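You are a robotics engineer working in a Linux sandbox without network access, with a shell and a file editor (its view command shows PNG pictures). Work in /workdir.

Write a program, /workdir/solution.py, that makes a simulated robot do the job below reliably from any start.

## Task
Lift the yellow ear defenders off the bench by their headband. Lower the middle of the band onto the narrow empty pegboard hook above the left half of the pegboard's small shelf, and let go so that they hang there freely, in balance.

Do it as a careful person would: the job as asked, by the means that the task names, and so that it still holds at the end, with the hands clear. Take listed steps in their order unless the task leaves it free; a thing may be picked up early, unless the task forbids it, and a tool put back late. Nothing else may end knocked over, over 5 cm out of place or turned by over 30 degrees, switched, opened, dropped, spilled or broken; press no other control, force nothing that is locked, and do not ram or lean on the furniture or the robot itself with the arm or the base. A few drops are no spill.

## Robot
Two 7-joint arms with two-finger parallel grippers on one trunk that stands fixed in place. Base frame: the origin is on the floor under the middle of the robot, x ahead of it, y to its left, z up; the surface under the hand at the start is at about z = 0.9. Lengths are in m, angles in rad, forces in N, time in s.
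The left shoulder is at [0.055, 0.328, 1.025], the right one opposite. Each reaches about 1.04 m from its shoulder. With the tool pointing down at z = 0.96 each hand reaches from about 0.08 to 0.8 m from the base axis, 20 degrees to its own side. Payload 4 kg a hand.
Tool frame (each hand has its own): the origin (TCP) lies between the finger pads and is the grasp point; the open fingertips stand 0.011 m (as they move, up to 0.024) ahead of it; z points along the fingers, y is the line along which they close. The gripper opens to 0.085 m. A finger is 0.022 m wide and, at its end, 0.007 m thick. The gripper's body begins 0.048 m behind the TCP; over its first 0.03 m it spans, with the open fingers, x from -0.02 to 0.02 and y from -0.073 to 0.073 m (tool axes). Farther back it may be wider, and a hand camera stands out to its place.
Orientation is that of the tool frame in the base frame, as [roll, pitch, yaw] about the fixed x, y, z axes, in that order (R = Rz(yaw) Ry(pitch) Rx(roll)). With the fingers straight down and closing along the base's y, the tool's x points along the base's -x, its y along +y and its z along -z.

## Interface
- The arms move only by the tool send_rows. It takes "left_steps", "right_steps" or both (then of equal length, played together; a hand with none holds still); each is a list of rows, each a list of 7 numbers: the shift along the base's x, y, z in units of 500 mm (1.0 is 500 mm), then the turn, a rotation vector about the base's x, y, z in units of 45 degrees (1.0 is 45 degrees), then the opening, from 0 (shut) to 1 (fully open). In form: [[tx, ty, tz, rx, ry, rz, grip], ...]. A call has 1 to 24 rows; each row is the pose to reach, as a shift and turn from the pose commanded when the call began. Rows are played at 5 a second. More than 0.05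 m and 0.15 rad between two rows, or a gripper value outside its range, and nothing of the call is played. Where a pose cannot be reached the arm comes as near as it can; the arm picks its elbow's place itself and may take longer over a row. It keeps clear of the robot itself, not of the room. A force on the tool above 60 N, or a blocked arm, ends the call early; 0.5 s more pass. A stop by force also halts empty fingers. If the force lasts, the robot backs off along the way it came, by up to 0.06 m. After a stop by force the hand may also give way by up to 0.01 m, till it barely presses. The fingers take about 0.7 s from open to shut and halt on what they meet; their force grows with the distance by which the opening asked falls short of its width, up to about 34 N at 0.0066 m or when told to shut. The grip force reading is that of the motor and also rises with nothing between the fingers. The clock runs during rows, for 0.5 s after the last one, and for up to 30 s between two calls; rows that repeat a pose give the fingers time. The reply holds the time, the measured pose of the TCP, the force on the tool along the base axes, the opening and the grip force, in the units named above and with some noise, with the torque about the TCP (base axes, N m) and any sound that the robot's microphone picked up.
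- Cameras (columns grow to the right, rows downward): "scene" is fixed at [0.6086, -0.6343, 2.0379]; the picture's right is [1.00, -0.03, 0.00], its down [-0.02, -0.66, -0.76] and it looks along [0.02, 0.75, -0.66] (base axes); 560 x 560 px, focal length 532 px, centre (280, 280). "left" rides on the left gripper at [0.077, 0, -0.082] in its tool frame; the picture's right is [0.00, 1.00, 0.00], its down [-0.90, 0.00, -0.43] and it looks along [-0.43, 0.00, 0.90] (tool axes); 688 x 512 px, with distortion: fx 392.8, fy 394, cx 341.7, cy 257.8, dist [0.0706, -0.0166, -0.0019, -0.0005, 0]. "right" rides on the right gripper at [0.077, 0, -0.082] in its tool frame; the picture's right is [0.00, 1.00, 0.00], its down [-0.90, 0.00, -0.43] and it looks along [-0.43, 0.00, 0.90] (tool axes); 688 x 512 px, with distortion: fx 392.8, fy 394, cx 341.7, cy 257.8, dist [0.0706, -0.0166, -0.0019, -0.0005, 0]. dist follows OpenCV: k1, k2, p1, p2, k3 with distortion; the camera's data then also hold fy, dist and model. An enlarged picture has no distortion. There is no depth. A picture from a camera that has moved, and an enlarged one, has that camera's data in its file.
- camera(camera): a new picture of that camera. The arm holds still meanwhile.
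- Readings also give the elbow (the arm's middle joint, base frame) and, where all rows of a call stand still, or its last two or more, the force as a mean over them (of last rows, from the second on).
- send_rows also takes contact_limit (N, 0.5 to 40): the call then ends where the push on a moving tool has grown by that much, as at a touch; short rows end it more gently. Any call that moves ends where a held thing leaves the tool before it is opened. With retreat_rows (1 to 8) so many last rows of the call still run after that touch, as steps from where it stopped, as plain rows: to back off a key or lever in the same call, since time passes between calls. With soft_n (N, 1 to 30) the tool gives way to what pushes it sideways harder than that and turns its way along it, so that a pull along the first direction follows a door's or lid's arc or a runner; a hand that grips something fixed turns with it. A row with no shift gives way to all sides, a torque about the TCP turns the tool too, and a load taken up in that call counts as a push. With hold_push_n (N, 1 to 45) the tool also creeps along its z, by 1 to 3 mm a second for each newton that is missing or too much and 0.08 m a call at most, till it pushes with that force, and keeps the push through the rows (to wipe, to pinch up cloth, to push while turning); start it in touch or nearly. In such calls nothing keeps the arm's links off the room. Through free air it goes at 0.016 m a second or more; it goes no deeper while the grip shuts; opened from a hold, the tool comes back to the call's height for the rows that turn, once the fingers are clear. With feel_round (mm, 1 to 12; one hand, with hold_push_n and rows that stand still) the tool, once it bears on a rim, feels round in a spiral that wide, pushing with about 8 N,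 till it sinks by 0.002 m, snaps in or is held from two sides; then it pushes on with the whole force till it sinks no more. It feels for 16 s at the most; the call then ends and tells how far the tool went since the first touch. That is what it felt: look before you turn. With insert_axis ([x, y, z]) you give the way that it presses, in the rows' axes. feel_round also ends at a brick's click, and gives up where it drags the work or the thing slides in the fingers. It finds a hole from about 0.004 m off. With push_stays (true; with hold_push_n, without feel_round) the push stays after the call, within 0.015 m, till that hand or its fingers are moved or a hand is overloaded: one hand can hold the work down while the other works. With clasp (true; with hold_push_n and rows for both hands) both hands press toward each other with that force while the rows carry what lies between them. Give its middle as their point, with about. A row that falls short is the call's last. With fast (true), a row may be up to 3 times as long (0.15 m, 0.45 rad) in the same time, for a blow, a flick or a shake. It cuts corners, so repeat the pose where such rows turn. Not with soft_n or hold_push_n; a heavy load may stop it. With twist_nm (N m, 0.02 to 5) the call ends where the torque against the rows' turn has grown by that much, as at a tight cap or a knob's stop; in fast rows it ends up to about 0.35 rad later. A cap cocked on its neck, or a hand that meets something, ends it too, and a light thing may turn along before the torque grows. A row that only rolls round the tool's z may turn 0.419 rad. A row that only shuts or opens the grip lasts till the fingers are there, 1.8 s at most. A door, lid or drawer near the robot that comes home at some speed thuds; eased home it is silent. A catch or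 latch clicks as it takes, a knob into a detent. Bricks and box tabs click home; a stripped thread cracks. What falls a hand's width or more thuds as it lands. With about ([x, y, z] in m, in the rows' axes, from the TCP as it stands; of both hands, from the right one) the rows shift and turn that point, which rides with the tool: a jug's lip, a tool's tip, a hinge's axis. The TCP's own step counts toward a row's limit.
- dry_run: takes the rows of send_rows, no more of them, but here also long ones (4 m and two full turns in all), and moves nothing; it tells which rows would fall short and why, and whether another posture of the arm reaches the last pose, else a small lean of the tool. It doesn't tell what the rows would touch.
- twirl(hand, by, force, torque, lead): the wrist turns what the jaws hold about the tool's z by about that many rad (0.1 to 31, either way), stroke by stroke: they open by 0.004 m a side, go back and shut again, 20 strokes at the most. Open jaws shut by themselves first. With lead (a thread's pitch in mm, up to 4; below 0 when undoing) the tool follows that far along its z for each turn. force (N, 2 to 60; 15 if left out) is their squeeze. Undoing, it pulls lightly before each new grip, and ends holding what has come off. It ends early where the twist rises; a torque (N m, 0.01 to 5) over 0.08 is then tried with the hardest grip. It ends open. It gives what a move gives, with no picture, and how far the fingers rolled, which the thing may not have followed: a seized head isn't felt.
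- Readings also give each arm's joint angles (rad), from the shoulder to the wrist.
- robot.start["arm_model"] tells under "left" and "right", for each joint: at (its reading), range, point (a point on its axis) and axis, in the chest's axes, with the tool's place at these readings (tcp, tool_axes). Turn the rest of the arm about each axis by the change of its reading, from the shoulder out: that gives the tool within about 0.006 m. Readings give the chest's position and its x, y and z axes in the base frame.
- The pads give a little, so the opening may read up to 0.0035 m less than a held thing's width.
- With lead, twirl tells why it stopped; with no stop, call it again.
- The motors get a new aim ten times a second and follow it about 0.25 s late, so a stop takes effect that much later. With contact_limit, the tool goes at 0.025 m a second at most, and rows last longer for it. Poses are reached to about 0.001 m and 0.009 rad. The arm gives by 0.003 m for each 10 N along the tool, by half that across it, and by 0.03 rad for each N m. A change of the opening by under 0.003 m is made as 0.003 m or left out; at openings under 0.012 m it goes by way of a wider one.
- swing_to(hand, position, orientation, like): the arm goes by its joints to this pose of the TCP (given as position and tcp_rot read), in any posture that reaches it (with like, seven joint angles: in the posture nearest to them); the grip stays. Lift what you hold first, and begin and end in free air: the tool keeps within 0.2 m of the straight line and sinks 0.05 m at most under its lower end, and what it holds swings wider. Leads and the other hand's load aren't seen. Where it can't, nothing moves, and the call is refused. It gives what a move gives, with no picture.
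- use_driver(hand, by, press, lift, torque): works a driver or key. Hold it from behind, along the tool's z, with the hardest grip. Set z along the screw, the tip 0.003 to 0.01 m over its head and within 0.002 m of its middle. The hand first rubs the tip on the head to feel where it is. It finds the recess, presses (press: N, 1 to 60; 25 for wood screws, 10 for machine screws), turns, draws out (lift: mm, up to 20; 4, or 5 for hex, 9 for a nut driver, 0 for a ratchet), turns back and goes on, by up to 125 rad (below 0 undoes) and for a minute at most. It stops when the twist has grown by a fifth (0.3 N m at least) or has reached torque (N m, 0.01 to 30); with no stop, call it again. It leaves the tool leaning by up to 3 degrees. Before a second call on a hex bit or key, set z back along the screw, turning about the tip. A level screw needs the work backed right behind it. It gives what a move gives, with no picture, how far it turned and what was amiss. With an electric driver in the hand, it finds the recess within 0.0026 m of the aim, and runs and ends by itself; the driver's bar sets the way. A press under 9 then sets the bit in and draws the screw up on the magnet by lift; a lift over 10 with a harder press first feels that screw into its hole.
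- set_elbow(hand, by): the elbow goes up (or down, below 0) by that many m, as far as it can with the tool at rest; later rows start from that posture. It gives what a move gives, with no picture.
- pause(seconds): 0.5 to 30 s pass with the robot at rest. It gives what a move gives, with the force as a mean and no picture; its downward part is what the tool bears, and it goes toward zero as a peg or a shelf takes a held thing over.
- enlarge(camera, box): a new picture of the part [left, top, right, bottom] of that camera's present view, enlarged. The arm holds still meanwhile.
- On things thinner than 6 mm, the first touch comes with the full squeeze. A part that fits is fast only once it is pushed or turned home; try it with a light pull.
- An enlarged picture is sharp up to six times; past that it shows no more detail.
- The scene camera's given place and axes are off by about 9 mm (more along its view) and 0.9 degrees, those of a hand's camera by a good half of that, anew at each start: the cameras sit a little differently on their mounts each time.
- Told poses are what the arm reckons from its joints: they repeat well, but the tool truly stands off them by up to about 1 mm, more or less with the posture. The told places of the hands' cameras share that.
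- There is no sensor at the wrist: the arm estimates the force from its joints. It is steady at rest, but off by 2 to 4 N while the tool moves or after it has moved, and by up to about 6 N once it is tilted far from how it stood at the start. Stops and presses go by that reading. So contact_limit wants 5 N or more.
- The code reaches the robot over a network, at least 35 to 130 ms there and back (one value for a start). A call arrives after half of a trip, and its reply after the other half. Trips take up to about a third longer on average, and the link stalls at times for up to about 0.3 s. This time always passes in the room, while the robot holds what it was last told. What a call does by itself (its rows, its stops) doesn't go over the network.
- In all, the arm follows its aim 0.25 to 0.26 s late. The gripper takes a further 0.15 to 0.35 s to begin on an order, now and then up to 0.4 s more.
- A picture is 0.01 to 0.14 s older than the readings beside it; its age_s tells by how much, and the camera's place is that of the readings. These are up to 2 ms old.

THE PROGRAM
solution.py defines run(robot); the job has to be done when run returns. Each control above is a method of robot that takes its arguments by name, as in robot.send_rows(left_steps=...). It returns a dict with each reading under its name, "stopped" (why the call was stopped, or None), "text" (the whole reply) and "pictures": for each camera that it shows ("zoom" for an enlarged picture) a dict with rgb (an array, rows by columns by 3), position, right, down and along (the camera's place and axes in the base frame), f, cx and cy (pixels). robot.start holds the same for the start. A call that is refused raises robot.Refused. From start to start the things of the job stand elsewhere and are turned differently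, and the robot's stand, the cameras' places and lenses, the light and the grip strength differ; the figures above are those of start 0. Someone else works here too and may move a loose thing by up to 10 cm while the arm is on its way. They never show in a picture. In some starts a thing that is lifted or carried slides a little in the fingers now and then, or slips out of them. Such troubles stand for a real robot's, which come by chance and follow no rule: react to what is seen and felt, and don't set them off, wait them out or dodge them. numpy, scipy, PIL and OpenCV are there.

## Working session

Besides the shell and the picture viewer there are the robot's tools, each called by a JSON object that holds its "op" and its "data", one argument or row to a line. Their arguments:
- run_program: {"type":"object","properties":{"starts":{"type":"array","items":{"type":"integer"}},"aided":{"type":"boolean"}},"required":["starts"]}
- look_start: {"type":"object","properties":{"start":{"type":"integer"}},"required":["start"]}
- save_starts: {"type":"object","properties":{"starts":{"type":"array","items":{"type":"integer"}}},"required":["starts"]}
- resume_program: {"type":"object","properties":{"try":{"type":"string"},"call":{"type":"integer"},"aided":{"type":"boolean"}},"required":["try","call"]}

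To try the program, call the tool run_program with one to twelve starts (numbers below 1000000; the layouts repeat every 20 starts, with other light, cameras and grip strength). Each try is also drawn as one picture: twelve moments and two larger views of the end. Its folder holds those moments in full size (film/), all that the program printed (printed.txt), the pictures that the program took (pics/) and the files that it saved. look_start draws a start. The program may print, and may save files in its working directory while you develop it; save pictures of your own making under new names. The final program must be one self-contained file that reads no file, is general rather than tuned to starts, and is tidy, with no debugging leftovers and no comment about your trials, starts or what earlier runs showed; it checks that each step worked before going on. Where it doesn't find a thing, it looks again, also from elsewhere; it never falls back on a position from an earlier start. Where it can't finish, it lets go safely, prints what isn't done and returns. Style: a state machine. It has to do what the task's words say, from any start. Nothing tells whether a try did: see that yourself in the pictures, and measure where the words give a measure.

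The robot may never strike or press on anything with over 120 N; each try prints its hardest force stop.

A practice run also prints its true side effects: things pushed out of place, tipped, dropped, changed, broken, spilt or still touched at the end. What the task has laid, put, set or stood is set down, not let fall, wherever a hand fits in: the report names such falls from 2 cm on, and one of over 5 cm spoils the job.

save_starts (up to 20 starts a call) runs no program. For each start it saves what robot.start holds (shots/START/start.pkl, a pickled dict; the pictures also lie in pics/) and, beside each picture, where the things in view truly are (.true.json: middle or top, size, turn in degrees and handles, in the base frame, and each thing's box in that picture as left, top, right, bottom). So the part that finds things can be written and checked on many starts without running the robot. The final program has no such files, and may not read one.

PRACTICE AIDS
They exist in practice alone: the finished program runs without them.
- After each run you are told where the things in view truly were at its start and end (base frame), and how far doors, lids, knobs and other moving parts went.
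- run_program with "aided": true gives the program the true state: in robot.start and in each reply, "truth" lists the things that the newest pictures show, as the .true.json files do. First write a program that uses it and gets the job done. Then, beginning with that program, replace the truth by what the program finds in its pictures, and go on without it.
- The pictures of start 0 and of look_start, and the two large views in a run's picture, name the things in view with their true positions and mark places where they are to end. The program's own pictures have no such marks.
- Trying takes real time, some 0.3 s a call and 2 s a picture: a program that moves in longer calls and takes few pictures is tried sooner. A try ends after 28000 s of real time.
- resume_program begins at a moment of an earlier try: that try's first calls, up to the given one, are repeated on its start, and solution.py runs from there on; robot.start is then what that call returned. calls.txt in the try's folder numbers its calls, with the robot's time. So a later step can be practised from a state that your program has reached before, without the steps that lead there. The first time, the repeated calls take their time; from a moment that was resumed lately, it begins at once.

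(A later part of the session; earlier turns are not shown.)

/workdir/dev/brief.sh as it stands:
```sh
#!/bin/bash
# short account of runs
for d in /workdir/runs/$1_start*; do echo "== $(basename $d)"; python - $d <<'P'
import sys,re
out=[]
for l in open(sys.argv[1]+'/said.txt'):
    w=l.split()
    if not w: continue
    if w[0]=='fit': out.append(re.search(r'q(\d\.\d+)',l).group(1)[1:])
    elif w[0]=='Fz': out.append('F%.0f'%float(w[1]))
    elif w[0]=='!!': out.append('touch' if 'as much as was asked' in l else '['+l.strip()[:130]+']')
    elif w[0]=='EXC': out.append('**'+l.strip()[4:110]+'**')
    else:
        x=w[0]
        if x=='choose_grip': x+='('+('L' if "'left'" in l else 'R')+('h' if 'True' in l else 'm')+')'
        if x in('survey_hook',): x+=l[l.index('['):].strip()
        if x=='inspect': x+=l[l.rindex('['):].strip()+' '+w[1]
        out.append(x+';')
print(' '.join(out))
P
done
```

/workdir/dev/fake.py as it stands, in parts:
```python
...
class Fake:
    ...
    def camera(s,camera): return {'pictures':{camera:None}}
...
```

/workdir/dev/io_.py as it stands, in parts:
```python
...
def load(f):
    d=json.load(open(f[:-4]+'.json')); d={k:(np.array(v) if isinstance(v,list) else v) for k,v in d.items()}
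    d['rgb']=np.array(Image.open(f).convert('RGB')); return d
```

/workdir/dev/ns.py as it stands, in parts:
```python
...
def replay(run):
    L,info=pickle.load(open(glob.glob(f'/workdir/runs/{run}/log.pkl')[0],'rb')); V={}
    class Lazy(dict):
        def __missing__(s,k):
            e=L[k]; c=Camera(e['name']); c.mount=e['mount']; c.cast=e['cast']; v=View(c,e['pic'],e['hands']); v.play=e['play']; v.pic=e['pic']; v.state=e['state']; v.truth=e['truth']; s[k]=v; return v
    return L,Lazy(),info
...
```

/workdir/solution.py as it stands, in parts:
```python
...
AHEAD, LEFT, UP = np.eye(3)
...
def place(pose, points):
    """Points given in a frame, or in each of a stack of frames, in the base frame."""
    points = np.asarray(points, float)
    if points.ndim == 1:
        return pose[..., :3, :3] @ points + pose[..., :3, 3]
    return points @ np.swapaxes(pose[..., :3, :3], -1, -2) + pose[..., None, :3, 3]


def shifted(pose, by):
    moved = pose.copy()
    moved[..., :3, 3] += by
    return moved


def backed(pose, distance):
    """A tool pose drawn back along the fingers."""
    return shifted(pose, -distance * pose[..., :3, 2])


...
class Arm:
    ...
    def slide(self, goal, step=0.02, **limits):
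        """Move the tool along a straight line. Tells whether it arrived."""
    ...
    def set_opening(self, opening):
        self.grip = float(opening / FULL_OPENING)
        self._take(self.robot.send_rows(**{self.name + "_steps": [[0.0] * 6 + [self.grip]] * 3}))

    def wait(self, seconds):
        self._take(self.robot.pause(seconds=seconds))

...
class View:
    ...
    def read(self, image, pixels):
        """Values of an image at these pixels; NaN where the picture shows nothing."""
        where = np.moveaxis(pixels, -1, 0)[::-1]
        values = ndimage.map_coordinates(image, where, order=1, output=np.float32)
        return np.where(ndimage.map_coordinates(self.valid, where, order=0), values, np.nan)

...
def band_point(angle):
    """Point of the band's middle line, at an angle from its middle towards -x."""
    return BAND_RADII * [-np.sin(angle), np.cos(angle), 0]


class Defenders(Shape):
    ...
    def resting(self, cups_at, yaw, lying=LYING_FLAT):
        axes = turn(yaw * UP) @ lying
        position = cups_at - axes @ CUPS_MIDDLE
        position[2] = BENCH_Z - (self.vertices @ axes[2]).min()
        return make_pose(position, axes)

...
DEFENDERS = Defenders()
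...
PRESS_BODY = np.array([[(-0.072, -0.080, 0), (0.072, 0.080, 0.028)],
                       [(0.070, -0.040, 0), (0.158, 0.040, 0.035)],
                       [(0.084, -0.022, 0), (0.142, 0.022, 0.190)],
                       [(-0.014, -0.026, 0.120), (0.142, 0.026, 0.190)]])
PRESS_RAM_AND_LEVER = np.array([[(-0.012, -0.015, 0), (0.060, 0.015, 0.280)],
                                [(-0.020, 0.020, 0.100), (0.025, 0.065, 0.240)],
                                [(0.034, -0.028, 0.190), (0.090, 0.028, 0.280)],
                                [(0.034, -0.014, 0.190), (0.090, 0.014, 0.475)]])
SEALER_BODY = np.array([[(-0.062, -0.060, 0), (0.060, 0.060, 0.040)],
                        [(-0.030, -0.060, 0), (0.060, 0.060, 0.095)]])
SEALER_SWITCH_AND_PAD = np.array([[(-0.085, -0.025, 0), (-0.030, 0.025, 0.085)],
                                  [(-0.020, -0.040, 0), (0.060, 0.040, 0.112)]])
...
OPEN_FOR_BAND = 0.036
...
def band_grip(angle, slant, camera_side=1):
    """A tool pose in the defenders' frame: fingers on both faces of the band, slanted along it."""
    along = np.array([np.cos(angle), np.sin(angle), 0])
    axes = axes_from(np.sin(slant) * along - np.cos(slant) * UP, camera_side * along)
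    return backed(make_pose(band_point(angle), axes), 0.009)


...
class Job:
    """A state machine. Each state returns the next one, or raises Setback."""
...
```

{"op": "run_program", "data": {
  "starts": [0,5,2,6,12,3],
  "aided": true
}}

```text
start 0: the program ran to its end; ended at 298 s after 158 calls; force stops 0; side effects: none; picture: runs/007_start0/film.png
truly, at the start (base frame, m): ear defenders middle [0.587, -0.041, 0.941], turned 102.0 degrees; bottom second west pegboard hook top [0.828, 0.064, 1.603], turned -90.0 degrees; copper rivet middle [0.351, 0.322, 0.908], turned 90.0 degrees; copper rivet middle [0.35, 0.361, 0.908], turned 90.0 degrees; parts tray middle [0.33, 0.32, 0.909], turned -90.0 degrees; copper rivet middle [0.351, 0.28, 0.908], turned 90.0 degrees; rope length middle [0.43, -0.32, 0.905]; copper rivet middle [0.309, 0.318, 0.908], turned 90.0 degrees; copper rivet middle [0.309, 0.361, 0.908], turned 90.0 degrees; copper rivet middle [0.308, 0.281, 0.908], turned 90.0 degrees; rope length middle [0.29, -0.32, 0.905]; rivet press ram middle [0.55, 0.16, 1.079], slid to -0.0 (shut 0.0, open 0.066); rope end sealer power switch middle [0.57, -0.212, 0.945], turned to -0.0 degrees (shut 0.0, open 90.0); salt-crusted hinge middle [0.37, 0.54, 0.914], turned -90.0 degrees; rivet press lever middle [0.605, 0.16, 1.263], turned to -0.0 degrees (shut 0.0, open 76.0); ultrasonic cleaner lid middle [0.639, 0.56, 1.062], turned to -0.0 degrees (shut 0.0, open 100.0)
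truly, at the end (base frame, m): ear defenders middle [0.82, 0.064, 1.517], turned -90.0 degrees; bottom second west pegboard hook top [0.828, 0.064, 1.603], turned -90.0 degrees; adjustable spanner middle [0.864, 0.139, 1.707], turned -175.0 degrees; cross screwdriver middle [0.831, -0.165, 1.51], turned -42.0 degrees; spanner middle [0.86, 0.319, 1.722], turned 168.0 degrees; rivet press lever middle [0.605, 0.16, 1.263], turned to -0.0 degrees (shut 0.0, open 76.0); ratchet middle [0.863, -0.241, 1.713], turned -180.0 degrees
truly, parts that move: rivet press ram slides from 0 (shut) to 66 (open) mm: -0 at the start, -0 to -0 on the way, -0 at the end; rope end sealer power switch turns from 0 (shut) to 90 (open) degrees: -0 at the start, -0 to -0 on the way, -0 at the end; rivet press lever turns from 0 (shut) to 76 (open) degrees: -0 at the start, -0 to -0 on the way, -0 at the end; ultrasonic cleaner lid turns from 0 (shut) to 100 (open) degrees: -0 at the start, -0 to -0 on the way, -0 at the end; ultrasonic cleaner start button slides from 0 (shut) to 4 (open) mm: -0 at the start, -0 to -0 on the way, -0 at the end
reach_for_band: the defenders are no longer where they lay
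Done: the defenders hang on the hook, 0.8 mm off the band's middle.

start 5: the program ran to its end; ended at 205 s after 110 calls; force stops 0; side effects: none; picture: runs/007_start5/film.png
truly, at the start (base frame, m): ear defenders middle [0.666, -0.003, 0.941], turned -13.0 degrees; bottom second west pegboard hook top [0.828, 0.064, 1.603], turned -90.0 degrees; copper rivet middle [0.351, 0.322, 0.908], turned 90.0 degrees; copper rivet middle [0.35, 0.361, 0.908], turned 90.0 degrees; parts tray middle [0.33, 0.32, 0.909], turned -90.0 degrees; copper rivet middle [0.351, 0.28, 0.908], turned 90.0 degrees; rope length middle [0.43, -0.32, 0.905]; copper rivet middle [0.309, 0.318, 0.908], turned 90.0 degrees; copper rivet middle [0.309, 0.361, 0.908], turned 90.0 degrees; copper rivet middle [0.308, 0.281, 0.908], turned 90.0 degrees; rope length middle [0.29, -0.32, 0.905]; rivet press ram middle [0.55, 0.16, 1.079], slid to -0.0 (shut 0.0, open 0.066); rope end sealer power switch middle [0.57, -0.212, 0.945], turned to -0.0 degrees (shut 0.0, open 90.0); salt-crusted hinge middle [0.37, 0.54, 0.914], turned -90.0 degrees; leather strap middle [0.29, 0.127, 0.902], turned -92.0 degrees; rivet press lever middle [0.605, 0.16, 1.263], turned to -0.0 degrees (shut 0.0, open 76.0)
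truly, at the end (base frame, m): ear defenders middle [0.819, 0.064, 1.517], turned -89.0 degrees; bottom second west pegboard hook top [0.828, 0.064, 1.603], turned -90.0 degrees; adjustable spanner middle [0.864, 0.139, 1.707], turned -175.0 degrees; cross screwdriver middle [0.831, -0.165, 1.51], turned -42.0 degrees; spanner middle [0.86, 0.319, 1.722], turned 168.0 degrees; rivet press lever middle [0.605, 0.16, 1.263], turned to -0.0 degrees (shut 0.0, open 76.0); ratchet middle [0.863, -0.241, 1.713], turned -180.0 degrees
truly, parts that move: rivet press ram slides from 0 (shut) to 66 (open) mm: -0 at the start, -0 to -0 on the way, -0 at the end; rope end sealer power switch turns from 0 (shut) to 90 (open) degrees: -0 at the start, -0 to -0 on the way, -0 at the end; rivet press lever turns from 0 (shut) to 76 (open) degrees: -0 at the start, -0 to -0 on the way, -0 at the end; ultrasonic cleaner lid turns from 0 (shut) to 100 (open) degrees: -0 at the start, -0 to -0 on the way, -0 at the end
grasp: the band is not between the fingers
Done: the defenders hang on the hook, 1.6 mm off the band's middle.

start 2: the program ran to its end; ended at 270 s after 145 calls; force stops 0; side effects: none; picture: runs/007_start2/film.png
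truly, at the start (base frame, m): ear defenders middle [0.637, -0.034, 0.941], turned -139.0 degrees; bottom second west pegboard hook top [0.828, 0.064, 1.603], turned -90.0 degrees; copper rivet middle [0.351, 0.322, 0.908], turned 90.0 degrees; copper rivet middle [0.35, 0.361, 0.908], turned 90.0 degrees; parts tray middle [0.33, 0.32, 0.909], turned -90.0 degrees; copper rivet middle [0.351, 0.28, 0.908], turned 90.0 degrees; rope length middle [0.43, -0.32, 0.905]; copper rivet middle [0.309, 0.318, 0.908], turned 90.0 degrees; copper rivet middle [0.309, 0.361, 0.908], turned 90.0 degrees; copper rivet middle [0.308, 0.281, 0.908], turned 90.0 degrees; rope length middle [0.29, -0.32, 0.905]; rivet press ram middle [0.55, 0.16, 1.079], slid to -0.0 (shut 0.0, open 0.066); rope end sealer power switch middle [0.57, -0.212, 0.945], turned to -0.0 degrees (shut 0.0, open 90.0); salt-crusted hinge middle [0.37, 0.54, 0.914], turned -90.0 degrees; rivet press lever middle [0.605, 0.16, 1.263], turned to -0.0 degrees (shut 0.0, open 76.0); leather strap middle [0.328, 0.07, 0.902], turned -92.0 degrees
truly, at the end (base frame, m): ear defenders middle [0.819, 0.065, 1.517], turned -90.0 degrees; bottom second west pegboard hook top [0.828, 0.064, 1.603], turned -90.0 degrees; adjustable spanner middle [0.864, 0.139, 1.707], turned -175.0 degrees; cross screwdriver middle [0.831, -0.165, 1.51], turned -42.0 degrees; spanner middle [0.86, 0.319, 1.722], turned 168.0 degrees; rivet press lever middle [0.605, 0.16, 1.263], turned to -0.0 degrees (shut 0.0, open 76.0); ratchet middle [0.863, -0.241, 1.713], turned -180.0 degrees
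truly, parts that move: rivet press ram slides from 0 (shut) to 66 (open) mm: -0 at the start, -0 to -0 on the way, -0 at the end; rope end sealer power switch turns from 0 (shut) to 90 (open) degrees: -0 at the start, -0 to -0 on the way, -0 at the end; rivet press lever turns from 0 (shut) to 76 (open) degrees: -0 at the start, -0 to -0 on the way, -0 at the end; frame bench fourth drawer slides from 0 (shut) to 320 (open) mm: 0 at the start, 0 to 0 on the way, 0 at the end; bench vice jaw slides from -20 (shut) to 31 (open) mm: -0 at the start, -0 to -0 on the way, -0 at the end
Done: the defenders hang on the hook, 0.0 mm off the band's middle.

start 6: the program ran to its end; ended at 223 s after 121 calls; force stops 0; side effects: none; picture: runs/007_start6/film.png
truly, at the start (base frame, m): ear defenders middle [0.602, 0.022, 0.941], turned 179.0 degrees; bottom second west pegboard hook top [0.828, 0.114, 1.603], turned -90.0 degrees; rivet press ram middle [0.55, 0.21, 1.079], slid to -0.0 (shut 0.0, open 0.066); copper rivet middle [0.351, 0.33, 0.908], turned 90.0 degrees; copper rivet middle [0.351, 0.372, 0.908], turned 90.0 degrees; copper rivet middle [0.308, 0.331, 0.908], turned 90.0 degrees; parts tray middle [0.33, 0.37, 0.909], turned -90.0 degrees; copper rivet middle [0.309, 0.368, 0.908], turned 90.0 degrees; copper rivet middle [0.35, 0.411, 0.908], turned 90.0 degrees; rope length middle [0.43, -0.27, 0.905]; copper rivet middle [0.309, 0.411, 0.908], turned 90.0 degrees; rope length middle [0.29, -0.27, 0.905]; rivet press lever middle [0.605, 0.21, 1.263], turned to -0.0 degrees (shut 0.0, open 76.0); leather strap middle [0.423, 0.12, 0.902], turned -92.0 degrees; rope end sealer power switch middle [0.57, -0.162, 0.945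], turned to -0.0 degrees (shut 0.0, open 90.0); ultrasonic cleaner start button middle [0.535, 0.55, 0.95], slid to -0.0 (shut 0.0, open 0.004)
truly, at the end (base frame, m): ear defenders middle [0.818, 0.113, 1.517], turned -88.0 degrees; bottom second west pegboard hook top [0.828, 0.114, 1.603], turned -90.0 degrees; adjustable spanner middle [0.864, 0.189, 1.707], turned -175.0 degrees; cross screwdriver middle [0.831, -0.115, 1.51], turned -42.0 degrees; rivet press lever middle [0.605, 0.21, 1.263], turned to -0.0 degrees (shut 0.0, open 76.0); spanner middle [0.86, 0.369, 1.722], turned 168.0 degrees; ratchet middle [0.863, -0.191, 1.713], turned -180.0 degrees
truly, parts that move: rivet press ram slides from 0 (shut) to 66 (open) mm: -0 at the start, -0 to -0 on the way, -0 at the end; rivet press lever turns from 0 (shut) to 76 (open) degrees: -0 at the start, -0 to -0 on the way, -0 at the end; rope end sealer power switch turns from 0 (shut) to 90 (open) degrees: -0 at the start, -0 to -0 on the way, -0 at the end; ultrasonic cleaner start button slides from 0 (shut) to 4 (open) mm: -0 at the start, -0 to -0 on the way, -0 at the end
lower: the defenders cannot be made out in the hand
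Done: the defenders hang on the hook, 2.9 mm off the band's middle.

start 12: the program ran to its end; ended at 242 s after 127 calls; force stops 0; side effects: none; picture: runs/007_start12/film.png
truly, at the start (base frame, m): ear defenders middle [0.679, -0.015, 0.941], turned 172.0 degrees; bottom second west pegboard hook top [0.828, 0.064, 1.603], turned -90.0 degrees; copper rivet middle [0.351, 0.322, 0.908], turned 90.0 degrees; copper rivet middle [0.35, 0.361, 0.908], turned 90.0 degrees; parts tray middle [0.33, 0.32, 0.909], turned -90.0 degrees; copper rivet middle [0.351, 0.28, 0.908], turned 90.0 degrees; rope length middle [0.43, -0.32, 0.905]; copper rivet middle [0.309, 0.318, 0.908], turned 90.0 degrees; copper rivet middle [0.309, 0.361, 0.908], turned 90.0 degrees; copper rivet middle [0.308, 0.281, 0.908], turned 90.0 degrees; rope length middle [0.29, -0.32, 0.905]; rivet press ram middle [0.55, 0.16, 1.079], slid to -0.0 (shut 0.0, open 0.066); rope end sealer power switch middle [0.57, -0.212, 0.945], turned to -0.0 degrees (shut 0.0, open 90.0); salt-crusted hinge middle [0.37, 0.54, 0.914], turned -90.0 degrees; rivet press lever middle [0.605, 0.16, 1.263], turned to -0.0 degrees (shut 0.0, open 76.0); leather strap middle [0.436, 0.07, 0.902], turned -92.0 degrees
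truly, at the end (base frame, m): ear defenders middle [0.818, 0.065, 1.517], turned -90.0 degrees; bottom second west pegboard hook top [0.828, 0.064, 1.603], turned -90.0 degrees; adjustable spanner middle [0.864, 0.139, 1.707], turned -175.0 degrees; cross screwdriver middle [0.831, -0.165, 1.51], turned -42.0 degrees; rivet press lever middle [0.605, 0.16, 1.263], turned to -0.0 degrees (shut 0.0, open 76.0); spanner middle [0.86, 0.319, 1.722], turned 168.0 degrees; ratchet middle [0.863, -0.241, 1.713], turned -180.0 degrees
truly, parts that move: rivet press ram slides from 0 (shut) to 66 (open) mm: -0 at the start, -0 to -0 on the way, -0 at the end; rope end sealer power switch turns from 0 (shut) to 90 (open) degrees: -0 at the start, -0 to -0 on the way, -0 at the end; rivet press lever turns from 0 (shut) to 76 (open) degrees: -0 at the start, -0 to -0 on the way, -0 at the end; frame bench third drawer slides from 0 (shut) to 320 (open) mm: 0 at the start, 0 to 0 on the way, 0 at the end
reach_for_band: the defenders are no longer where they lay
Done: the defenders hang on the hook, 0.0 mm off the band's middle.

start 3: the program ran to its end; ended at 145 s after 84 calls; force stops 0; side effects: none; picture: runs/007_start3/film.png
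truly, at the start (base frame, m): ear defenders middle [0.591, -0.067, 0.941], turned 55.0 degrees; bottom second west pegboard hook top [0.828, 0.064, 1.603], turned -90.0 degrees; copper rivet middle [0.351, 0.322, 0.908], turned 90.0 degrees; copper rivet middle [0.35, 0.361, 0.908], turned 90.0 degrees; parts tray middle [0.33, 0.32, 0.909], turned -90.0 degrees; copper rivet middle [0.351, 0.28, 0.908], turned 90.0 degrees; rope length middle [0.43, -0.32, 0.905]; copper rivet middle [0.309, 0.318, 0.908], turned 90.0 degrees; copper rivet middle [0.309, 0.361, 0.908], turned 90.0 degrees; copper rivet middle [0.308, 0.281, 0.908], turned 90.0 degrees; rope length middle [0.29, -0.32, 0.905]; rivet press ram middle [0.55, 0.16, 1.079], slid to -0.0 (shut 0.0, open 0.066); rope end sealer power switch middle [0.57, -0.212, 0.945], turned to -0.0 degrees (shut 0.0, open 90.0); salt-crusted hinge middle [0.37, 0.54, 0.914], turned -90.0 degrees; rivet press lever middle [0.605, 0.16, 1.263], turned to -0.0 degrees (shut 0.0, open 76.0); leather strap middle [0.334, 0.07, 0.902], turned -92.0 degrees
truly, at the end (base frame, m): ear defenders middle [0.82, 0.064, 1.517], turned -89.0 degrees; bottom second west pegboard hook top [0.828, 0.064, 1.603], turned -90.0 degrees; adjustable spanner middle [0.864, 0.139, 1.707], turned -175.0 degrees; cross screwdriver middle [0.831, -0.165, 1.51], turned -42.0 degrees; spanner middle [0.86, 0.319, 1.722], turned 168.0 degrees; rivet press lever middle [0.605, 0.16, 1.263], turned to -0.0 degrees (shut 0.0, open 76.0); ratchet middle [0.863, -0.241, 1.713], turned -180.0 degrees
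truly, parts that move: rivet press ram slides from 0 (shut) to 66 (open) mm: -0 at the start, -0 to -0 on the way, -0 at the end; rope end sealer power switch turns from 0 (shut) to 90 (open) degrees: -0 at the start, -0 to -0 on the way, -0 at the end; rivet press lever turns from 0 (shut) to 76 (open) degrees: -0 at the start, -0 to -0 on the way, -0 at the end; ultrasonic cleaner lid turns from 0 (shut) to 100 (open) degrees: -0 at the start, -0 to -0 on the way, -0 at the end
Done: the defenders hang on the hook, 0.4 mm off the band's middle.
```

```bash
cd /workdir; dev/brief.sh 007; grep -n -B4 -A3 "EXC" runs/007_start{0,5,6,12}/said.txt | cut -c6-150; grep -A12 "^pass_tip" runs/007_start6/said.txt | tail -14
```

```text
== 007_start0
survey_board; survey_hook[0.8271 0.0629 1.6064]; .89 .80 survey_bench; choose_grip(Lm); .00 .00 **Setback('the defenders are no longer where they lay')** reach_for_band; recover; .86 .74 survey_bench; choose_grip(Rm); .83 .82 reach_for_band; .66 grasp; .88 lift; .90 touch set_down; choose_grip(Lh); .78 .74 reach_for_band; .67 grasp; .46 .48 lift; carry; .31 .91 line_up; .90 touch set_down; choose_grip(Lh); .77 .76 reach_for_band; .65 grasp; .95 lift; carry; .90 line_up; .92 pass_tip; .89 F-3 F-3 F-3 F-3 F-2 F1 .87 lower; release; .88 inspect[ 1.  -0.8  0.4] t=298;
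== 007_start12
survey_board; survey_hook[0.8291 0.064  1.6061]; .89 .89 survey_bench; choose_grip(Lm); .91 .87 reach_for_band; .56 grasp; .59 .68 lift; .96 touch set_down; choose_grip(Lh); .15 .09 **Setback('the defenders are no longer where they lay')** reach_for_band; recover; .86 .87 survey_bench; choose_grip(Lh); .74 .72 reach_for_band; .61 grasp; .87 lift; carry; .85 line_up; .89 pass_tip; .73 F-6 F-6 F-5 F-5 F-5 F-4 F-1 .81 lower; release; .89 inspect[-0.7  0.   0.3] t=242;
== 007_start2
survey_board; survey_hook[0.8267 0.0632 1.6068]; .88 .88 survey_bench; choose_grip(Lm); .83 .78 reach_for_band; .77 grasp; .93 lift; .89 touch set_down; choose_grip(Lh); .70 .71 .67 reach_for_band; .69 grasp; .53 .39 lift; carry; .25 .87 line_up; .89 touch set_down; choose_grip(Lh); .80 .79 reach_for_band; .58 grasp; .85 lift; .84 set_down; choose_grip(Lh); .79 .75 reach_for_band; .65 grasp; .84 lift; carry; .90 line_up; .89 pass_tip; .79 F-0 F1 F1 F1 F5 .79 lower; release; .91 inspect[-0.4 -0.   0.2] t=270;
== 007_start3
survey_board; survey_hook[0.8279 0.064  1.6072]; .71 .74 .67 survey_bench; choose_grip(Lh); .82 .80 reach_for_band; .58 grasp; .95 lift; carry; .91 line_up; .95 pass_tip; .89 F-5 F-4 F-4 F-4 F-3 F-2 .87 lower; release; .93 inspect[0.3 0.4 0.1] t=144;
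== 007_start5
survey_board; survey_hook[0.8278 0.0639 1.6062]; .78 .72 survey_bench; choose_grip(Lm); .79 .77 reach_for_band; .00 **Setback('the band is not between the fingers')** grasp; recover; .87 .85 survey_bench; choose_grip(Lh); .84 .84 reach_for_band; .65 grasp; .94 lift; carry; .84 line_up; .91 pass_tip; .71 .71 F-2 F-2 F-2 F-2 F-1 F1 .73 lower; release; .79 inspect[ 0.4 -1.6  0.7] t=205;
== 007_start6
survey_board; survey_hook[0.8179 0.1162 1.6081]; .63 .62 .63 .63 .63 .62 .09 .10 .10 .10 .18 .18 .64 .62 .32 .33 .32 .32 .21 .32 .10 .12 .09 .10 .63 .62 .63 .62 .65 .64 .18 .22 .15 .19 .10 .11 .50 survey_bench; choose_grip(Lm); .16 .79 .77 reach_for_band; choose_grip(Lm); .80 .80 reach_for_band; .76 grasp; .92 lift; .91 set_down; choose_grip(Lh); .72 .72 .73 reach_for_band; .60 grasp; .95 lift; carry; .66 .67 line_up; .68 .68 pass_tip; .53 .48 **Setback('the defenders cannot be made out in the hand')** lower; recover; carry; .65 .65 line_up; .72 pass_tip; .56 .55 F-3 F-3 F-3 F-2 F1 .59 .60 lower; release; .66 .66 inspect[ 1.7 -2.9  0.4] t=223;
007_start0/said.txt-5-survey_bench t=63 cpu 2.1   
007_start0/said.txt-6-choose_grip t=92 cpu 0.8 ('left', False, 0.0357, [0.9, 0.6, 0.1, 1.1, 0.1, 1.3, 0.5])  
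007_start0/said.txt-7-   fit [46] q0.00 [0. 0. 0.] [0. 0. 0.]
007_start0/said.txt-8-   fit [46] q0.00 [0. 0. 0.] [0. 0. 0.]
007_start0/said.txt:9:   EXC Setback('the defenders are no longer where they lay')
007_start0/said.txt-10-reach_for_band t=92 cpu 0.2 ('left', False, 0.0357, [0.9, 0.6, 0.1, 1.1, 0.1, 1.3, 0.5])  
007_start0/said.txt-11-recover t=96 cpu 0.0 ('left', False, 0.0357, [0.9, 0.6, 0.1, 1.1, 0.1, 1.4, 0.5])  
007_start0/said.txt-12-   fit [54, 59] q0.86 [-2.8 -1.2  6.3] [-0.4  2.3  1.4]

007_start5/said.txt-7-   fit [46] q0.79 [ 2.6 -1.2  1. ] [-0.3  0.6 -0.4]
007_start5/said.txt-8-   fit [46] q0.77 [0.4 0.4 0. ] [-0.   0.   0.2]
007_start5/said.txt-9-reach_for_band t=101 cpu 0.5 ('left', False, 0.036, [0.4, 0.9, -0.1, 0.9, 0.1, 1.4, 1.3])  
007_start5/said.txt-10-   fit [51] q0.00 [0. 0. 0.] [0. 0. 0.]
007_start5/said.txt:11:   EXC Setback('the band is not between the fingers')
007_start5/said.txt-12-grasp t=101 cpu 0.1 ('left', False, 0.036, [0.4, 0.9, -0.1, 0.9, 0.1, 1.4, 1.3])  
007_start5/said.txt-13-recover t=106 cpu 0.0 ('left', False, 0.036, [0.4, 0.9, -0.1, 0.6, 0.1, 1.7, 1.3])  
007_start5/said.txt-14-   fit [59, 64] q0.87 [-1.1 -0.4  0.9] [-0.1  1.3  0.3]

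007_start6/said.txt-70-   fit [132, 133] q0.68 [-0.7 -0.3  0.9] [-1.   2.  -1.2]
007_start6/said.txt-71-pass_tip t=182 cpu 0.9 ('left', True, 0.012, [0.5, 0.5, 0.4, 0.9, -1.4, -0.1, 1.6])  
007_start6/said.txt-72-   fit [138, 139] q0.53 [1.4 1.6 1. ] [-0.5  0.7 -0.6]
007_start6/said.txt-73-   fit [138, 139] q0.48 [2.6 4.4 3. ] [-5.7  5.5 -3.8]
007_start6/said.txt:74:   EXC Setback('the defenders cannot be made out in the hand')
007_start6/said.txt-75-lower t=182 cpu 0.8 ('left', True, 0.012, [0.5, 0.5, 0.4, 0.9, -1.4, -0.1, 1.6])  
007_start6/said.txt-76-recover t=191 cpu 0.0 ('left', True, 0.012, [0.7, 0.1, 0.3, 1.3, -1.1, -0.4, 1.5])  
007_start6/said.txt-77-carry t=192 cpu 0.0 ('left', True, 0.012, [0.7, 0.1, 0.3, 1.3, -1.1, -0.4, 1.5])  

007_start12/said.txt-17-set_down t=115 cpu 1.5 ('left', False, 0.0365, [0.4, 0.0, -0.6, 1.9, -0.1, 1.0, 1.3])  
007_start12/said.txt-18-choose_grip t=121 cpu 0.2 ('left', True, 0.0365, [1.0, 0.6, -0.0, 1.2, -0.1, 1.6, 2.3])  
007_start12/said.txt-19-   fit [66] q0.15 [-22.9 -10.2   0.7] [ 9.6 -5.5  1.4]
007_start12/said.txt-20-   fit [66] q0.09 [-1.  -2.1 -1.1] [-1.4 -1.4  1.6]
007_start12/said.txt:21:   EXC Setback('the defenders are no longer where they lay')
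007_start12/said.txt-22-reach_for_band t=121 cpu 0.4 ('left', True, 0.0365, [1.0, 0.6, -0.0, 1.2, -0.1, 1.6, 2.3])  
007_start12/said.txt-23-recover t=126 cpu 0.0 ('left', True, 0.0365, [1.0, 0.6, -0.0, 1.2, -0.1, 1.6, 2.3])  
007_start12/said.txt-24-   fit [77, 82] q0.86 [ 0.  -0.5 -2.2] [-1.1  0.8  0.1]
   fit [153, 154] q0.72 [-2.5 -0.   0.6] [-0.3 -4.1 -2.7]
pass_tip t=202 cpu 0.4 ('left', True, 0.0116, [0.4, 0.5, 0.1, 0.8, -1.9, -0.3, 2.3])  
   fit [158, 159] q0.56 [-0.5  0.6 -2.2] [ 1.4 -4.9  0.5]
   fit [158, 159] q0.55 [-0.3  0.4  0.5] [-0.3 -0.4 -0.2]
   Fz -3.0 1.5717
   Fz -2.8 1.5705
   Fz -2.7 1.5699
   Fz -1.7 1.569
   Fz 1.1 1.5687
   fit [173, 174] q0.59 [-0.5 -0.8  1.4] [-0.  -0.   0.4]
   fit [173, 174] q0.60 [-0.8  0.6  1.1] [-1.9  1.7 -2.1]
lower t=214 cpu 1.9 ('left', True, 0.0116, [0.3, 0.4, -0.0, 0.8, -2.1, -0.3, 2.5])  
release t=219 cpu 0.0 ('left', True, 0.036, [0.7, 0.1, 0.3, 1.3, -1.5, -0.3, 1.8])  
   fit [180, 181] q0.66 [ 1.9 -1.3  0.5] [ 1.7 -0.2  1.7]
```

```bash
cd /workdir/dev; cat > tr.py <<'E'
from ns import *
import sys
for run in sys.argv[1:]:
    L,V,info=replay(run); print(run); last=None
    for k,e in enumerate(L):
        if e['kind']=='view' and e['truth'] and e['state'] not in('survey_board','survey_hook'):
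            T=[t for t in e['truth'] if 'ear' in t['name']]
            r=(T[0].get('handles'),T[0].get('tilt'),T[0].get('yaw'),T[0]['centre']) if T else None
            if r!=last: print('  ',k,e['state'],e['name'],r)
            last=r
E
python tr.py 007_start0 007_start2 007_start5 007_start12; grep -v Fz ../runs/007_start2/said.txt | sed -n 14,48p | cut -c1-130
```

```text
007_start0
   28 survey_bench left ([[0.499, -0.06, 0.917]], 0, 102.0, [0.587, -0.041, 0.941])
   46 reach_for_band left ([[0.596, -0.047, 0.921]], 2, 102.0, [0.685, -0.027, 0.942])
   54 survey_bench left ([[0.595, -0.047, 0.917]], 0, 102.0, [0.683, -0.028, 0.941])
   79 lift right ([[0.593, -0.047, 1.037]], 1, 102.0, [0.681, -0.028, 1.059])
   83 set_down right ([[0.353, 0.079, 1.039]], 2, 30.0, [0.397, 0.001, 1.062])
   95 reach_for_band left ([[0.352, 0.078, 0.917]], 0, 30.0, [0.397, 0.0, 0.941])
   104 lift left ([[0.344, 0.079, 1.05]], 23, 37.0, [0.402, 0.006, 1.041])
   113 line_up right ([[0.662, 0.07, 1.637]], 121, -105.0, [0.685, 0.057, 1.548])
   120 set_down left ([[0.38, 0.078, 1.042]], 10, 0.0, [0.379, -0.014, 1.053])
   132 reach_for_band left ([[0.379, 0.077, 0.917]], 0, 0.0, [0.38, -0.012, 0.941])
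   141 lift left ([[0.377, 0.08, 1.038]], 3, 2.0, [0.381, -0.011, 1.057])
   150 line_up right ([[0.677, 0.065, 1.636]], 100, -92.0, [0.67, 0.063, 1.543])
   155 pass_tip right ([[0.757, 0.064, 1.635]], 100, -90.0, [0.749, 0.065, 1.542])
   156 pass_tip left ([[0.757, 0.064, 1.635]], 100, -90.0, [0.749, 0.064, 1.542])
   160 lower right ([[0.828, 0.062, 1.634]], 100, -89.0, [0.82, 0.063, 1.541])
   161 lower left ([[0.828, 0.062, 1.634]], 100, -89.0, [0.82, 0.063, 1.542])
   176 lower right ([[0.829, 0.063, 1.61]], 99, -90.0, [0.819, 0.062, 1.517])
   182 inspect right ([[0.828, 0.063, 1.61]], 100, -90.0, [0.82, 0.064, 1.517])
007_start2
   27 survey_bench left ([[0.695, -0.102, 0.917]], 0, -139.0, [0.637, -0.034, 0.941])
   53 lift left ([[0.695, -0.102, 1.044]], 10, -138.0, [0.634, -0.032, 1.052])
   56 set_down left ([[0.557, -0.089, 1.036]], 1, -120.0, [0.48, -0.044, 1.06])
   65 reach_for_band left ([[0.557, -0.088, 0.917]], 0, -122.0, [0.481, -0.041, 0.941])
   75 lift left ([[0.566, -0.086, 1.052]], 21, -114.0, [0.48, -0.05, 1.046])
   83 line_up right ([[0.662, 0.07, 1.637]], 118, -102.0, [0.68, 0.059, 1.547])
   84 line_up left ([[0.662, 0.07, 1.637]], 117, -102.0, [0.68, 0.058, 1.547])
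   91 set_down left ([[0.478, 0.037, 1.037]], 4, 1.0, [0.48, -0.055, 1.055])
   103 reach_for_band left ([[0.48, 0.038, 0.917]], 0, 0.0, [0.481, -0.052, 0.941])
   112 lift left ([[0.475, 0.042, 1.047]], 14, 6.0, [0.485, -0.051, 1.05])
   117 set_down left ([[0.559, -0.058, 1.037]], 1, -89.0, [0.469, -0.06, 1.061])
   125 reach_for_band left ([[0.558, -0.056, 0.917]], 0, -89.0, [0.468, -0.058, 0.941])
   134 lift left ([[0.562, -0.052, 1.045]], 12, -83.0, [0.47, -0.064, 1.052])
   141 line_up right ([[0.677, 0.064, 1.635]], 100, -92.0, [0.67, 0.064, 1.543])
   146 pass_tip right ([[0.758, 0.063, 1.634]], 101, -90.0, [0.751, 0.064, 1.542])
   147 pass_tip left ([[0.758, 0.063, 1.635]], 101, -90.0, [0.751, 0.064, 1.542])
   151 lower right ([[0.829, 0.063, 1.635]], 99, -90.0, [0.82, 0.063, 1.542])
   165 lower right ([[0.828, 0.065, 1.61]], 99, -90.0, [0.819, 0.064, 1.517])
   171 inspect right ([[0.827, 0.064, 1.61]], 100, -90.0, [0.819, 0.065, 1.517])
007_start5
   28 survey_bench left ([[0.686, 0.085, 0.917]], 0, -13.0, [0.666, -0.003, 0.941])
   51 grasp left ([[0.73, 0.031, 0.917]], 0, -13.0, [0.71, -0.057, 0.941])
   83 lift left ([[0.728, 0.033, 1.037]], 4, -11.0, [0.71, -0.056, 1.055])
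   91 line_up right ([[0.679, 0.063, 1.635]], 99, -92.0, [0.67, 0.063, 1.542])
   92 line_up left ([[0.679, 0.063, 1.634]], 99, -92.0, [0.67, 0.063, 1.542])
   96 pass_tip right ([[0.757, 0.063, 1.634]], 100, -90.0, [0.75, 0.064, 1.541])
   97 pass_tip left ([[0.757, 0.064, 1.634]], 100, -90.0, [0.75, 0.064, 1.541])
   101 lower right ([[0.828, 0.063, 1.633]], 100, -90.0, [0.82, 0.063, 1.541])
   102 lower left ([[0.828, 0.063, 1.634]], 100, -90.0, [0.819, 0.063, 1.541])
   118 lower right ([[0.828, 0.063, 1.61]], 99, -89.0, [0.819, 0.063, 1.517])
   119 lower left ([[0.828, 0.063, 1.61]], 99, -89.0, [0.819, 0.062, 1.517])
   124 inspect right ([[0.828, 0.063, 1.61]], 100, -89.0, [0.819, 0.064, 1.517])
007_start12
   28 survey_bench left ([[0.666, -0.104, 0.917]], 0, 172.0, [0.679, -0.015, 0.941])
   52 lift left ([[0.663, -0.105, 1.045]], 17, 170.0, [0.678, -0.013, 1.049])
   57 set_down left ([[0.221, -0.038, 1.041]], 1, 89.0, [0.311, -0.04, 1.064])
   66 reach_for_band left ([[0.19, 0.0, 0.917]], 0, 90.0, [0.28, 0.001, 0.941])
   103 lift left ([[0.188, -0.003, 1.038]], 0, 92.0, [0.278, 0.001, 1.061])
   111 line_up right ([[0.68, 0.066, 1.633]], 99, -91.0, [0.67, 0.065, 1.54])
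   116 pass_tip right ([[0.757, 0.064, 1.634]], 101, -90.0, [0.75, 0.064, 1.542])
   117 pass_tip left ([[0.757, 0.063, 1.634]], 101, -90.0, [0.75, 0.064, 1.542])
   121 lower right ([[0.828, 0.064, 1.634]], 100, -90.0, [0.821, 0.064, 1.541])
   122 lower left ([[0.828, 0.063, 1.634]], 100, -90.0, [0.821, 0.064, 1.541])
   139 lower right ([[0.826, 0.065, 1.61]], 100, -90.0, [0.819, 0.064, 1.517])
   145 inspect right ([[0.827, 0.065, 1.61]], 100, -90.0, [0.818, 0.065, 1.517])
   fit [56] q0.89 [-0.3 -0.6 -0.1] [ 0.1 -0.3  1.1]
   !! stopped in row 2 (left hand): the force on the tool changed by as much as was asked; the commanded pose now lies on the row'
set_down t=115 cpu 3.9 ('left', False, 0.0363, [1.1, 0.7, 0.4, 1.0, -0.1, 1.4, -0.3])  
choose_grip t=120 cpu 0.2 ('left', True, 0.0363, [0.5, 0.6, 0.0, 1.2, -0.3, 1.2, 0.6])  
   fit [65] q0.70 [-0.4  0.1 -0.6] [-0.7  2.3 -1.3]
   fit [65] q0.71 [-1.  -1.4 -5.5] [ 9.3  1.3 -5.6]
   fit [65] q0.67 [-0.8 -0.4  0. ] [-0.   0.  -0.6]
reach_for_band t=125 cpu 0.6 ('left', True, 0.0363, [0.5, 0.7, 0.0, 1.3, -0.3, 1.0, 0.7])  
   fit [71] q0.69 [0.5 0.9 1.7] [-1.9  0.1  0.5]
grasp t=128 cpu 0.4 ('left', True, 0.0131, [0.5, 0.7, 0.0, 1.3, -0.3, 1.0, 0.7])  
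   fit [75] q0.53 [ 6.4 -0.7  9.5] [-11.1  -9.7  -2. ]
   fit [75] q0.39 [ 3.5  3.5 11.8] [-0.9 -8.1  1.4]
lift t=130 cpu 0.4 ('left', True, 0.0115, [0.5, 0.6, 0.0, 1.1, -0.2, 1.3, 0.6])  
carry t=137 cpu 0.1 ('left', True, 0.0115, [0.8, 0.1, 0.4, 1.3, -0.6, -0.3, 1.2])  
   fit [83, 84] q0.25 [ 0.1 -1.6  2.1] [ -2.7 -11.3 -11.4]
   fit [83, 84] q0.87 [3.5 0.  1.5] [ 5.3 -6.8 -8.5]
line_up t=146 cpu 1.3 ('left', True, 0.0115, [0.8, 0.1, 0.4, 1.3, -0.6, -0.3, 1.2])  
   fit [91] q0.89 [-0.5 -2.1 -2.1] [ 4.1 -0.1  0.8]
   !! stopped in row 2 (left hand): the force on the tool changed by as much as was asked; the commanded pose now lies on the row'
set_down t=169 cpu 1.0 ('left', True, 0.0361, [0.9, 0.3, 0.5, 1.6, -0.3, 1.2, -1.3])  
choose_grip t=184 cpu 0.5 ('left', True, 0.0361, [0.8, 0.5, -0.3, 1.3, 0.4, 1.4, -2.2])  
   fit [103] q0.80 [0.8 0.  0. ] [-0.7 -0.9  0.5]
   fit [103] q0.79 [ 0.3 -0.3  0. ] [-0. -0. -0.]
reach_for_band t=189 cpu 0.4 ('left', True, 0.0361, [0.7, 0.6, -0.2, 1.5, 0.5, 1.2, -2.2])  
   fit [108] q0.58 [-0.4  0.3 -0.4] [-0.6 -2.2 -0.6]
grasp t=191 cpu 0.2 ('left', True, 0.0131, [0.7, 0.6, -0.2, 1.5, 0.5, 1.1, -2.2])  
   fit [112] q0.85 [ 1.8  3.2 -1.3] [13.1 -3.8  5.8]
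lift t=194 cpu 0.2 ('left', True, 0.0115, [0.7, 0.5, -0.3, 1.3, 0.4, 1.5, -2.1])  
   fit [117] q0.84 [ 1.4 -1.8 -0.3] [-1.6 -0.2  0.8]
set_down t=212 cpu 0.7 ('left', True, 0.0361, [0.4, 0.7, -0.3, 1.0, 0.1, 1.4, -0.0])  
choose_grip t=215 cpu 0.3 ('left', True, 0.0361, [0.3, 0.4, -0.4, 1.5, 0.1, 1.0, -0.2])  
   fit [125] q0.79 [0.8 1.6 0.2] [-1.1  0.7  1. ]
   fit [125] q0.75 [-0.4 -0.4  0. ] [-0. -0. -0.]
reach_for_band t=220 cpu 0.4 ('left', True, 0.0361, [0.4, 0.6, -0.3, 1.6, 0.2, 0.8, -0.3])  
   fit [130] q0.65 [-0.1  0.6 -0. ] [-3.4 -2.  -0.9]
```

```bash
cd /workdir; grep -n "" runs/007_start2/calls.txt | awk 'NR>=86 && NR<=100' | cut -c1-140; cat > dev/exp1.py <<'E'

import pickle
def run(robot):
    st=pickle.load(open('/workdir/shots/2/start.pkl','rb')) if False else None
    for k,v in MODEL.items(): robot.start.setdefault(k,v)
    J=Job(robot); a=J.left; J.room.wall=0.878
    p=np.array([0.555,0.162,0.9]); s=np.array([0.631,-0.223,0.9])
    J.room.fittings=np.vstack([p+PRESS_BODY,p+PRESS_RAM_AND_LEVER,s+SEALER_BODY,s+SEALER_SWITCH_AND_PAD])
    a.set_opening(OPEN_FOR_BAND)
    def truth():
        return [t for t in robot.camera(camera='left')['truth'] if 'ear' in t['name']][0]
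    def lying(t):
        P=DEFENDERS.resting(np.zeros(3),np.radians(t['yaw'])); P[:2,3]+=(np.array(t['handles'][0])-place(P,band_point(0)))[:2]; return P
    for phi,b,d in TESTS:
        body=lying(truth()); tool=backed(body@band_grip(np.radians(phi),np.radians(b)),d/1000)
        ok=a.slide(backed(tool,0.07)) and a.slide(tool,contact_limit=10)
        a.set_opening(0); o1=a.opening; F=J.readings['left_gripper_force']; t1=truth()
        a.slide(shifted(tool,0.06*UP),step=0.012); t2=truth(); a.wait(3); t3=truth()
        print(phi,b,d,ok,'F',F,'open',o1,a.opening,'tilt',t1['tilt'],t2['tilt'],t3['tilt'],'Fz',J.readings['left_contact_force'][2])
        a.slide(shifted(tool,0.001*UP),step=0.008); a.set_opening(OPEN_FOR_BAND); a.slide(backed(a.aim,0.08),step=0.012)
E
cat > dev/mkexp.py <<'E'
import pickle,glob,sys
st=pickle.load(open('/workdir/shots/%s/start.pkl'%sys.argv[2],'rb'))
src=''.join(open(f).read() for f in sorted(glob.glob('/workdir/parts/p*.py')))
open('/workdir/solution.py','w').write(src+'\nMODEL=%r\nTESTS=%s\n'%({k:st[k] for k in('arm_model','chest position','chest axes')},sys.argv[3])+open('/workdir/dev/'+sys.argv[1]).read())
E
python dev/mkexp.py exp1.py 2 "[(55,15,0),(60,25,0),(55,15,0),(60,20,0),(45,20,0),(45,25,0),(70,15,0),(80,10,0),(60,25,6),(55,15,6),(60,35,0),(60,25,0),(55,15,0),(60,0,0)]"; python -m py_compile solution.py
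```

```text
86:86 180.9 s send_rows
87:87 184.3 s swing_to
88:88 184.3 s camera
89:89 185.9 s send_rows
90:90 188.9 s send_rows
91:91 189.0 s camera
92:92 191.0 s send_rows
93:93 193.8 s send_rows
94:94 193.8 s camera
95:95 197.1 s swing_to
96:96 199.9 s swing_to
97:97 202.6 s swing_to
98:98 202.7 s camera
99:99 205.2 s send_rows
100:100 207.0 s send_rows
```

{"op": "resume_program", "data": {
  "try": "007_start2",
  "call": 87,
  "aided": true
}}

```text
start 2: the program ran to its end; ended at 442 s after 169 calls; force stops 0; side effects: none; picture: runs/008_start2/film.png
truly, at the start (base frame, m): ear defenders middle [0.637, -0.034, 0.941], turned -139.0 degrees; bottom second west pegboard hook top [0.828, 0.064, 1.603], turned -90.0 degrees; copper rivet middle [0.351, 0.322, 0.908], turned 90.0 degrees; copper rivet middle [0.35, 0.361, 0.908], turned 90.0 degrees; parts tray middle [0.33, 0.32, 0.909], turned -90.0 degrees; copper rivet middle [0.351, 0.28, 0.908], turned 90.0 degrees; rope length middle [0.43, -0.32, 0.905]; copper rivet middle [0.309, 0.318, 0.908], turned 90.0 degrees; copper rivet middle [0.309, 0.361, 0.908], turned 90.0 degrees; copper rivet middle [0.308, 0.281, 0.908], turned 90.0 degrees; rope length middle [0.29, -0.32, 0.905]; rivet press ram middle [0.55, 0.16, 1.079], slid to -0.0 (shut 0.0, open 0.066); rope end sealer power switch middle [0.57, -0.212, 0.945], turned to -0.0 degrees (shut 0.0, open 90.0); salt-crusted hinge middle [0.37, 0.54, 0.914], turned -90.0 degrees; rivet press lever middle [0.605, 0.16, 1.263], turned to -0.0 degrees (shut 0.0, open 76.0); leather strap middle [0.328, 0.07, 0.902], turned -92.0 degrees
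truly, at the end (base frame, m): ear defenders middle [0.477, 0.027, 0.948], turned 71.0 degrees; bottom second west pegboard hook top [0.828, 0.064, 1.603], turned -90.0 degrees; leather strap middle [0.328, 0.07, 0.902], turned -92.0 degrees; rivet press ram middle [0.55, 0.16, 1.079], slid to -0.0 (shut 0.0, open 0.066); rope length middle [0.43, -0.32, 0.905]; rope length middle [0.29, -0.32, 0.905]; rope end sealer power switch middle [0.57, -0.212, 0.945], turned to -0.0 degrees (shut 0.0, open 90.0); rivet press lever middle [0.605, 0.16, 1.263], turned to -0.0 degrees (shut 0.0, open 76.0); frame bench fourth drawer middle [0.386, -0.5, 0.774], slid to 0.0 (shut 0.0, open 0.32); bench vice jaw middle [0.309, -0.7, 0.976], slid to -0.0 (shut -0.02, open 0.031); hand brush middle [0.815, -0.05, 0.939], turned -90.0 degrees; steel backing block middle [0.76, -0.46, 0.945], turned -90.0 degrees
truly, parts that move: rivet press ram slides from 0 (shut) to 66 (open) mm: -0 at the start, -0 to -0 on the way, -0 at the end; rope end sealer power switch turns from 0 (shut) to 90 (open) degrees: -0 at the start, -0 to -0 on the way, -0 at the end; rivet press lever turns from 0 (shut) to 76 (open) degrees: -0 at the start, -0 to -0 on the way, -0 at the end; frame bench fourth drawer slides from 0 (shut) to 320 (open) mm: 0 at the start, 0 to 0 on the way, 0 at the end; bench vice jaw slides from -20 (shut) to 31 (open) mm: -0 at the start, -0 to -0 on the way, -0 at the end
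55 15 0 True F 20.8 open 0.0124 0.012 tilt 1 3 4 Fz -3.4
60 25 0 True F 20.6 open 0.0131 0.0115 tilt 0 10 10 Fz -3.2
55 15 0 True F 20.8 open 0.0124 0.012 tilt 0 4 4 Fz -1.4
60 20 0 True F 20.8 open 0.0124 0.0115 tilt 0 8 8 Fz -2.1
45 20 0 True F 21.0 open 0.0115 0.0115 tilt 0 3 3 Fz -2.6
45 25 0 True F 20.7 open 0.0115 0.0115 tilt 0 3 3 Fz -2.2
70 15 0 True F 20.5 open 0.0115 0.0113 tilt 0 10 10 Fz -2.2
80 10 0 True F 20.2 open 0.0103 0.0103 tilt 0 2 2 Fz -1.9
60 25 6 True F 21.2 open 0.0129 0.012 tilt 0 19 19 Fz -1.8
55 15 6 True F 21.1 open 0.0124 0.0124 tilt 2 8 8 Fz -2.9
60 35 0 True F 20.5 open 0.0136 0.0113 tilt 10 29 29 Fz -2.3
60 25 0 True F 20.6 open 0.012 0.0113 tilt 11 20 20 Fz -2.0
55 15 0 True F 20.3 open 0.012 0.012 tilt 10 12 12 Fz -2.8
60 0 0 True F 18.9 open 0.0131 0.0131 tilt 9 16 16 Fz -0.1
```

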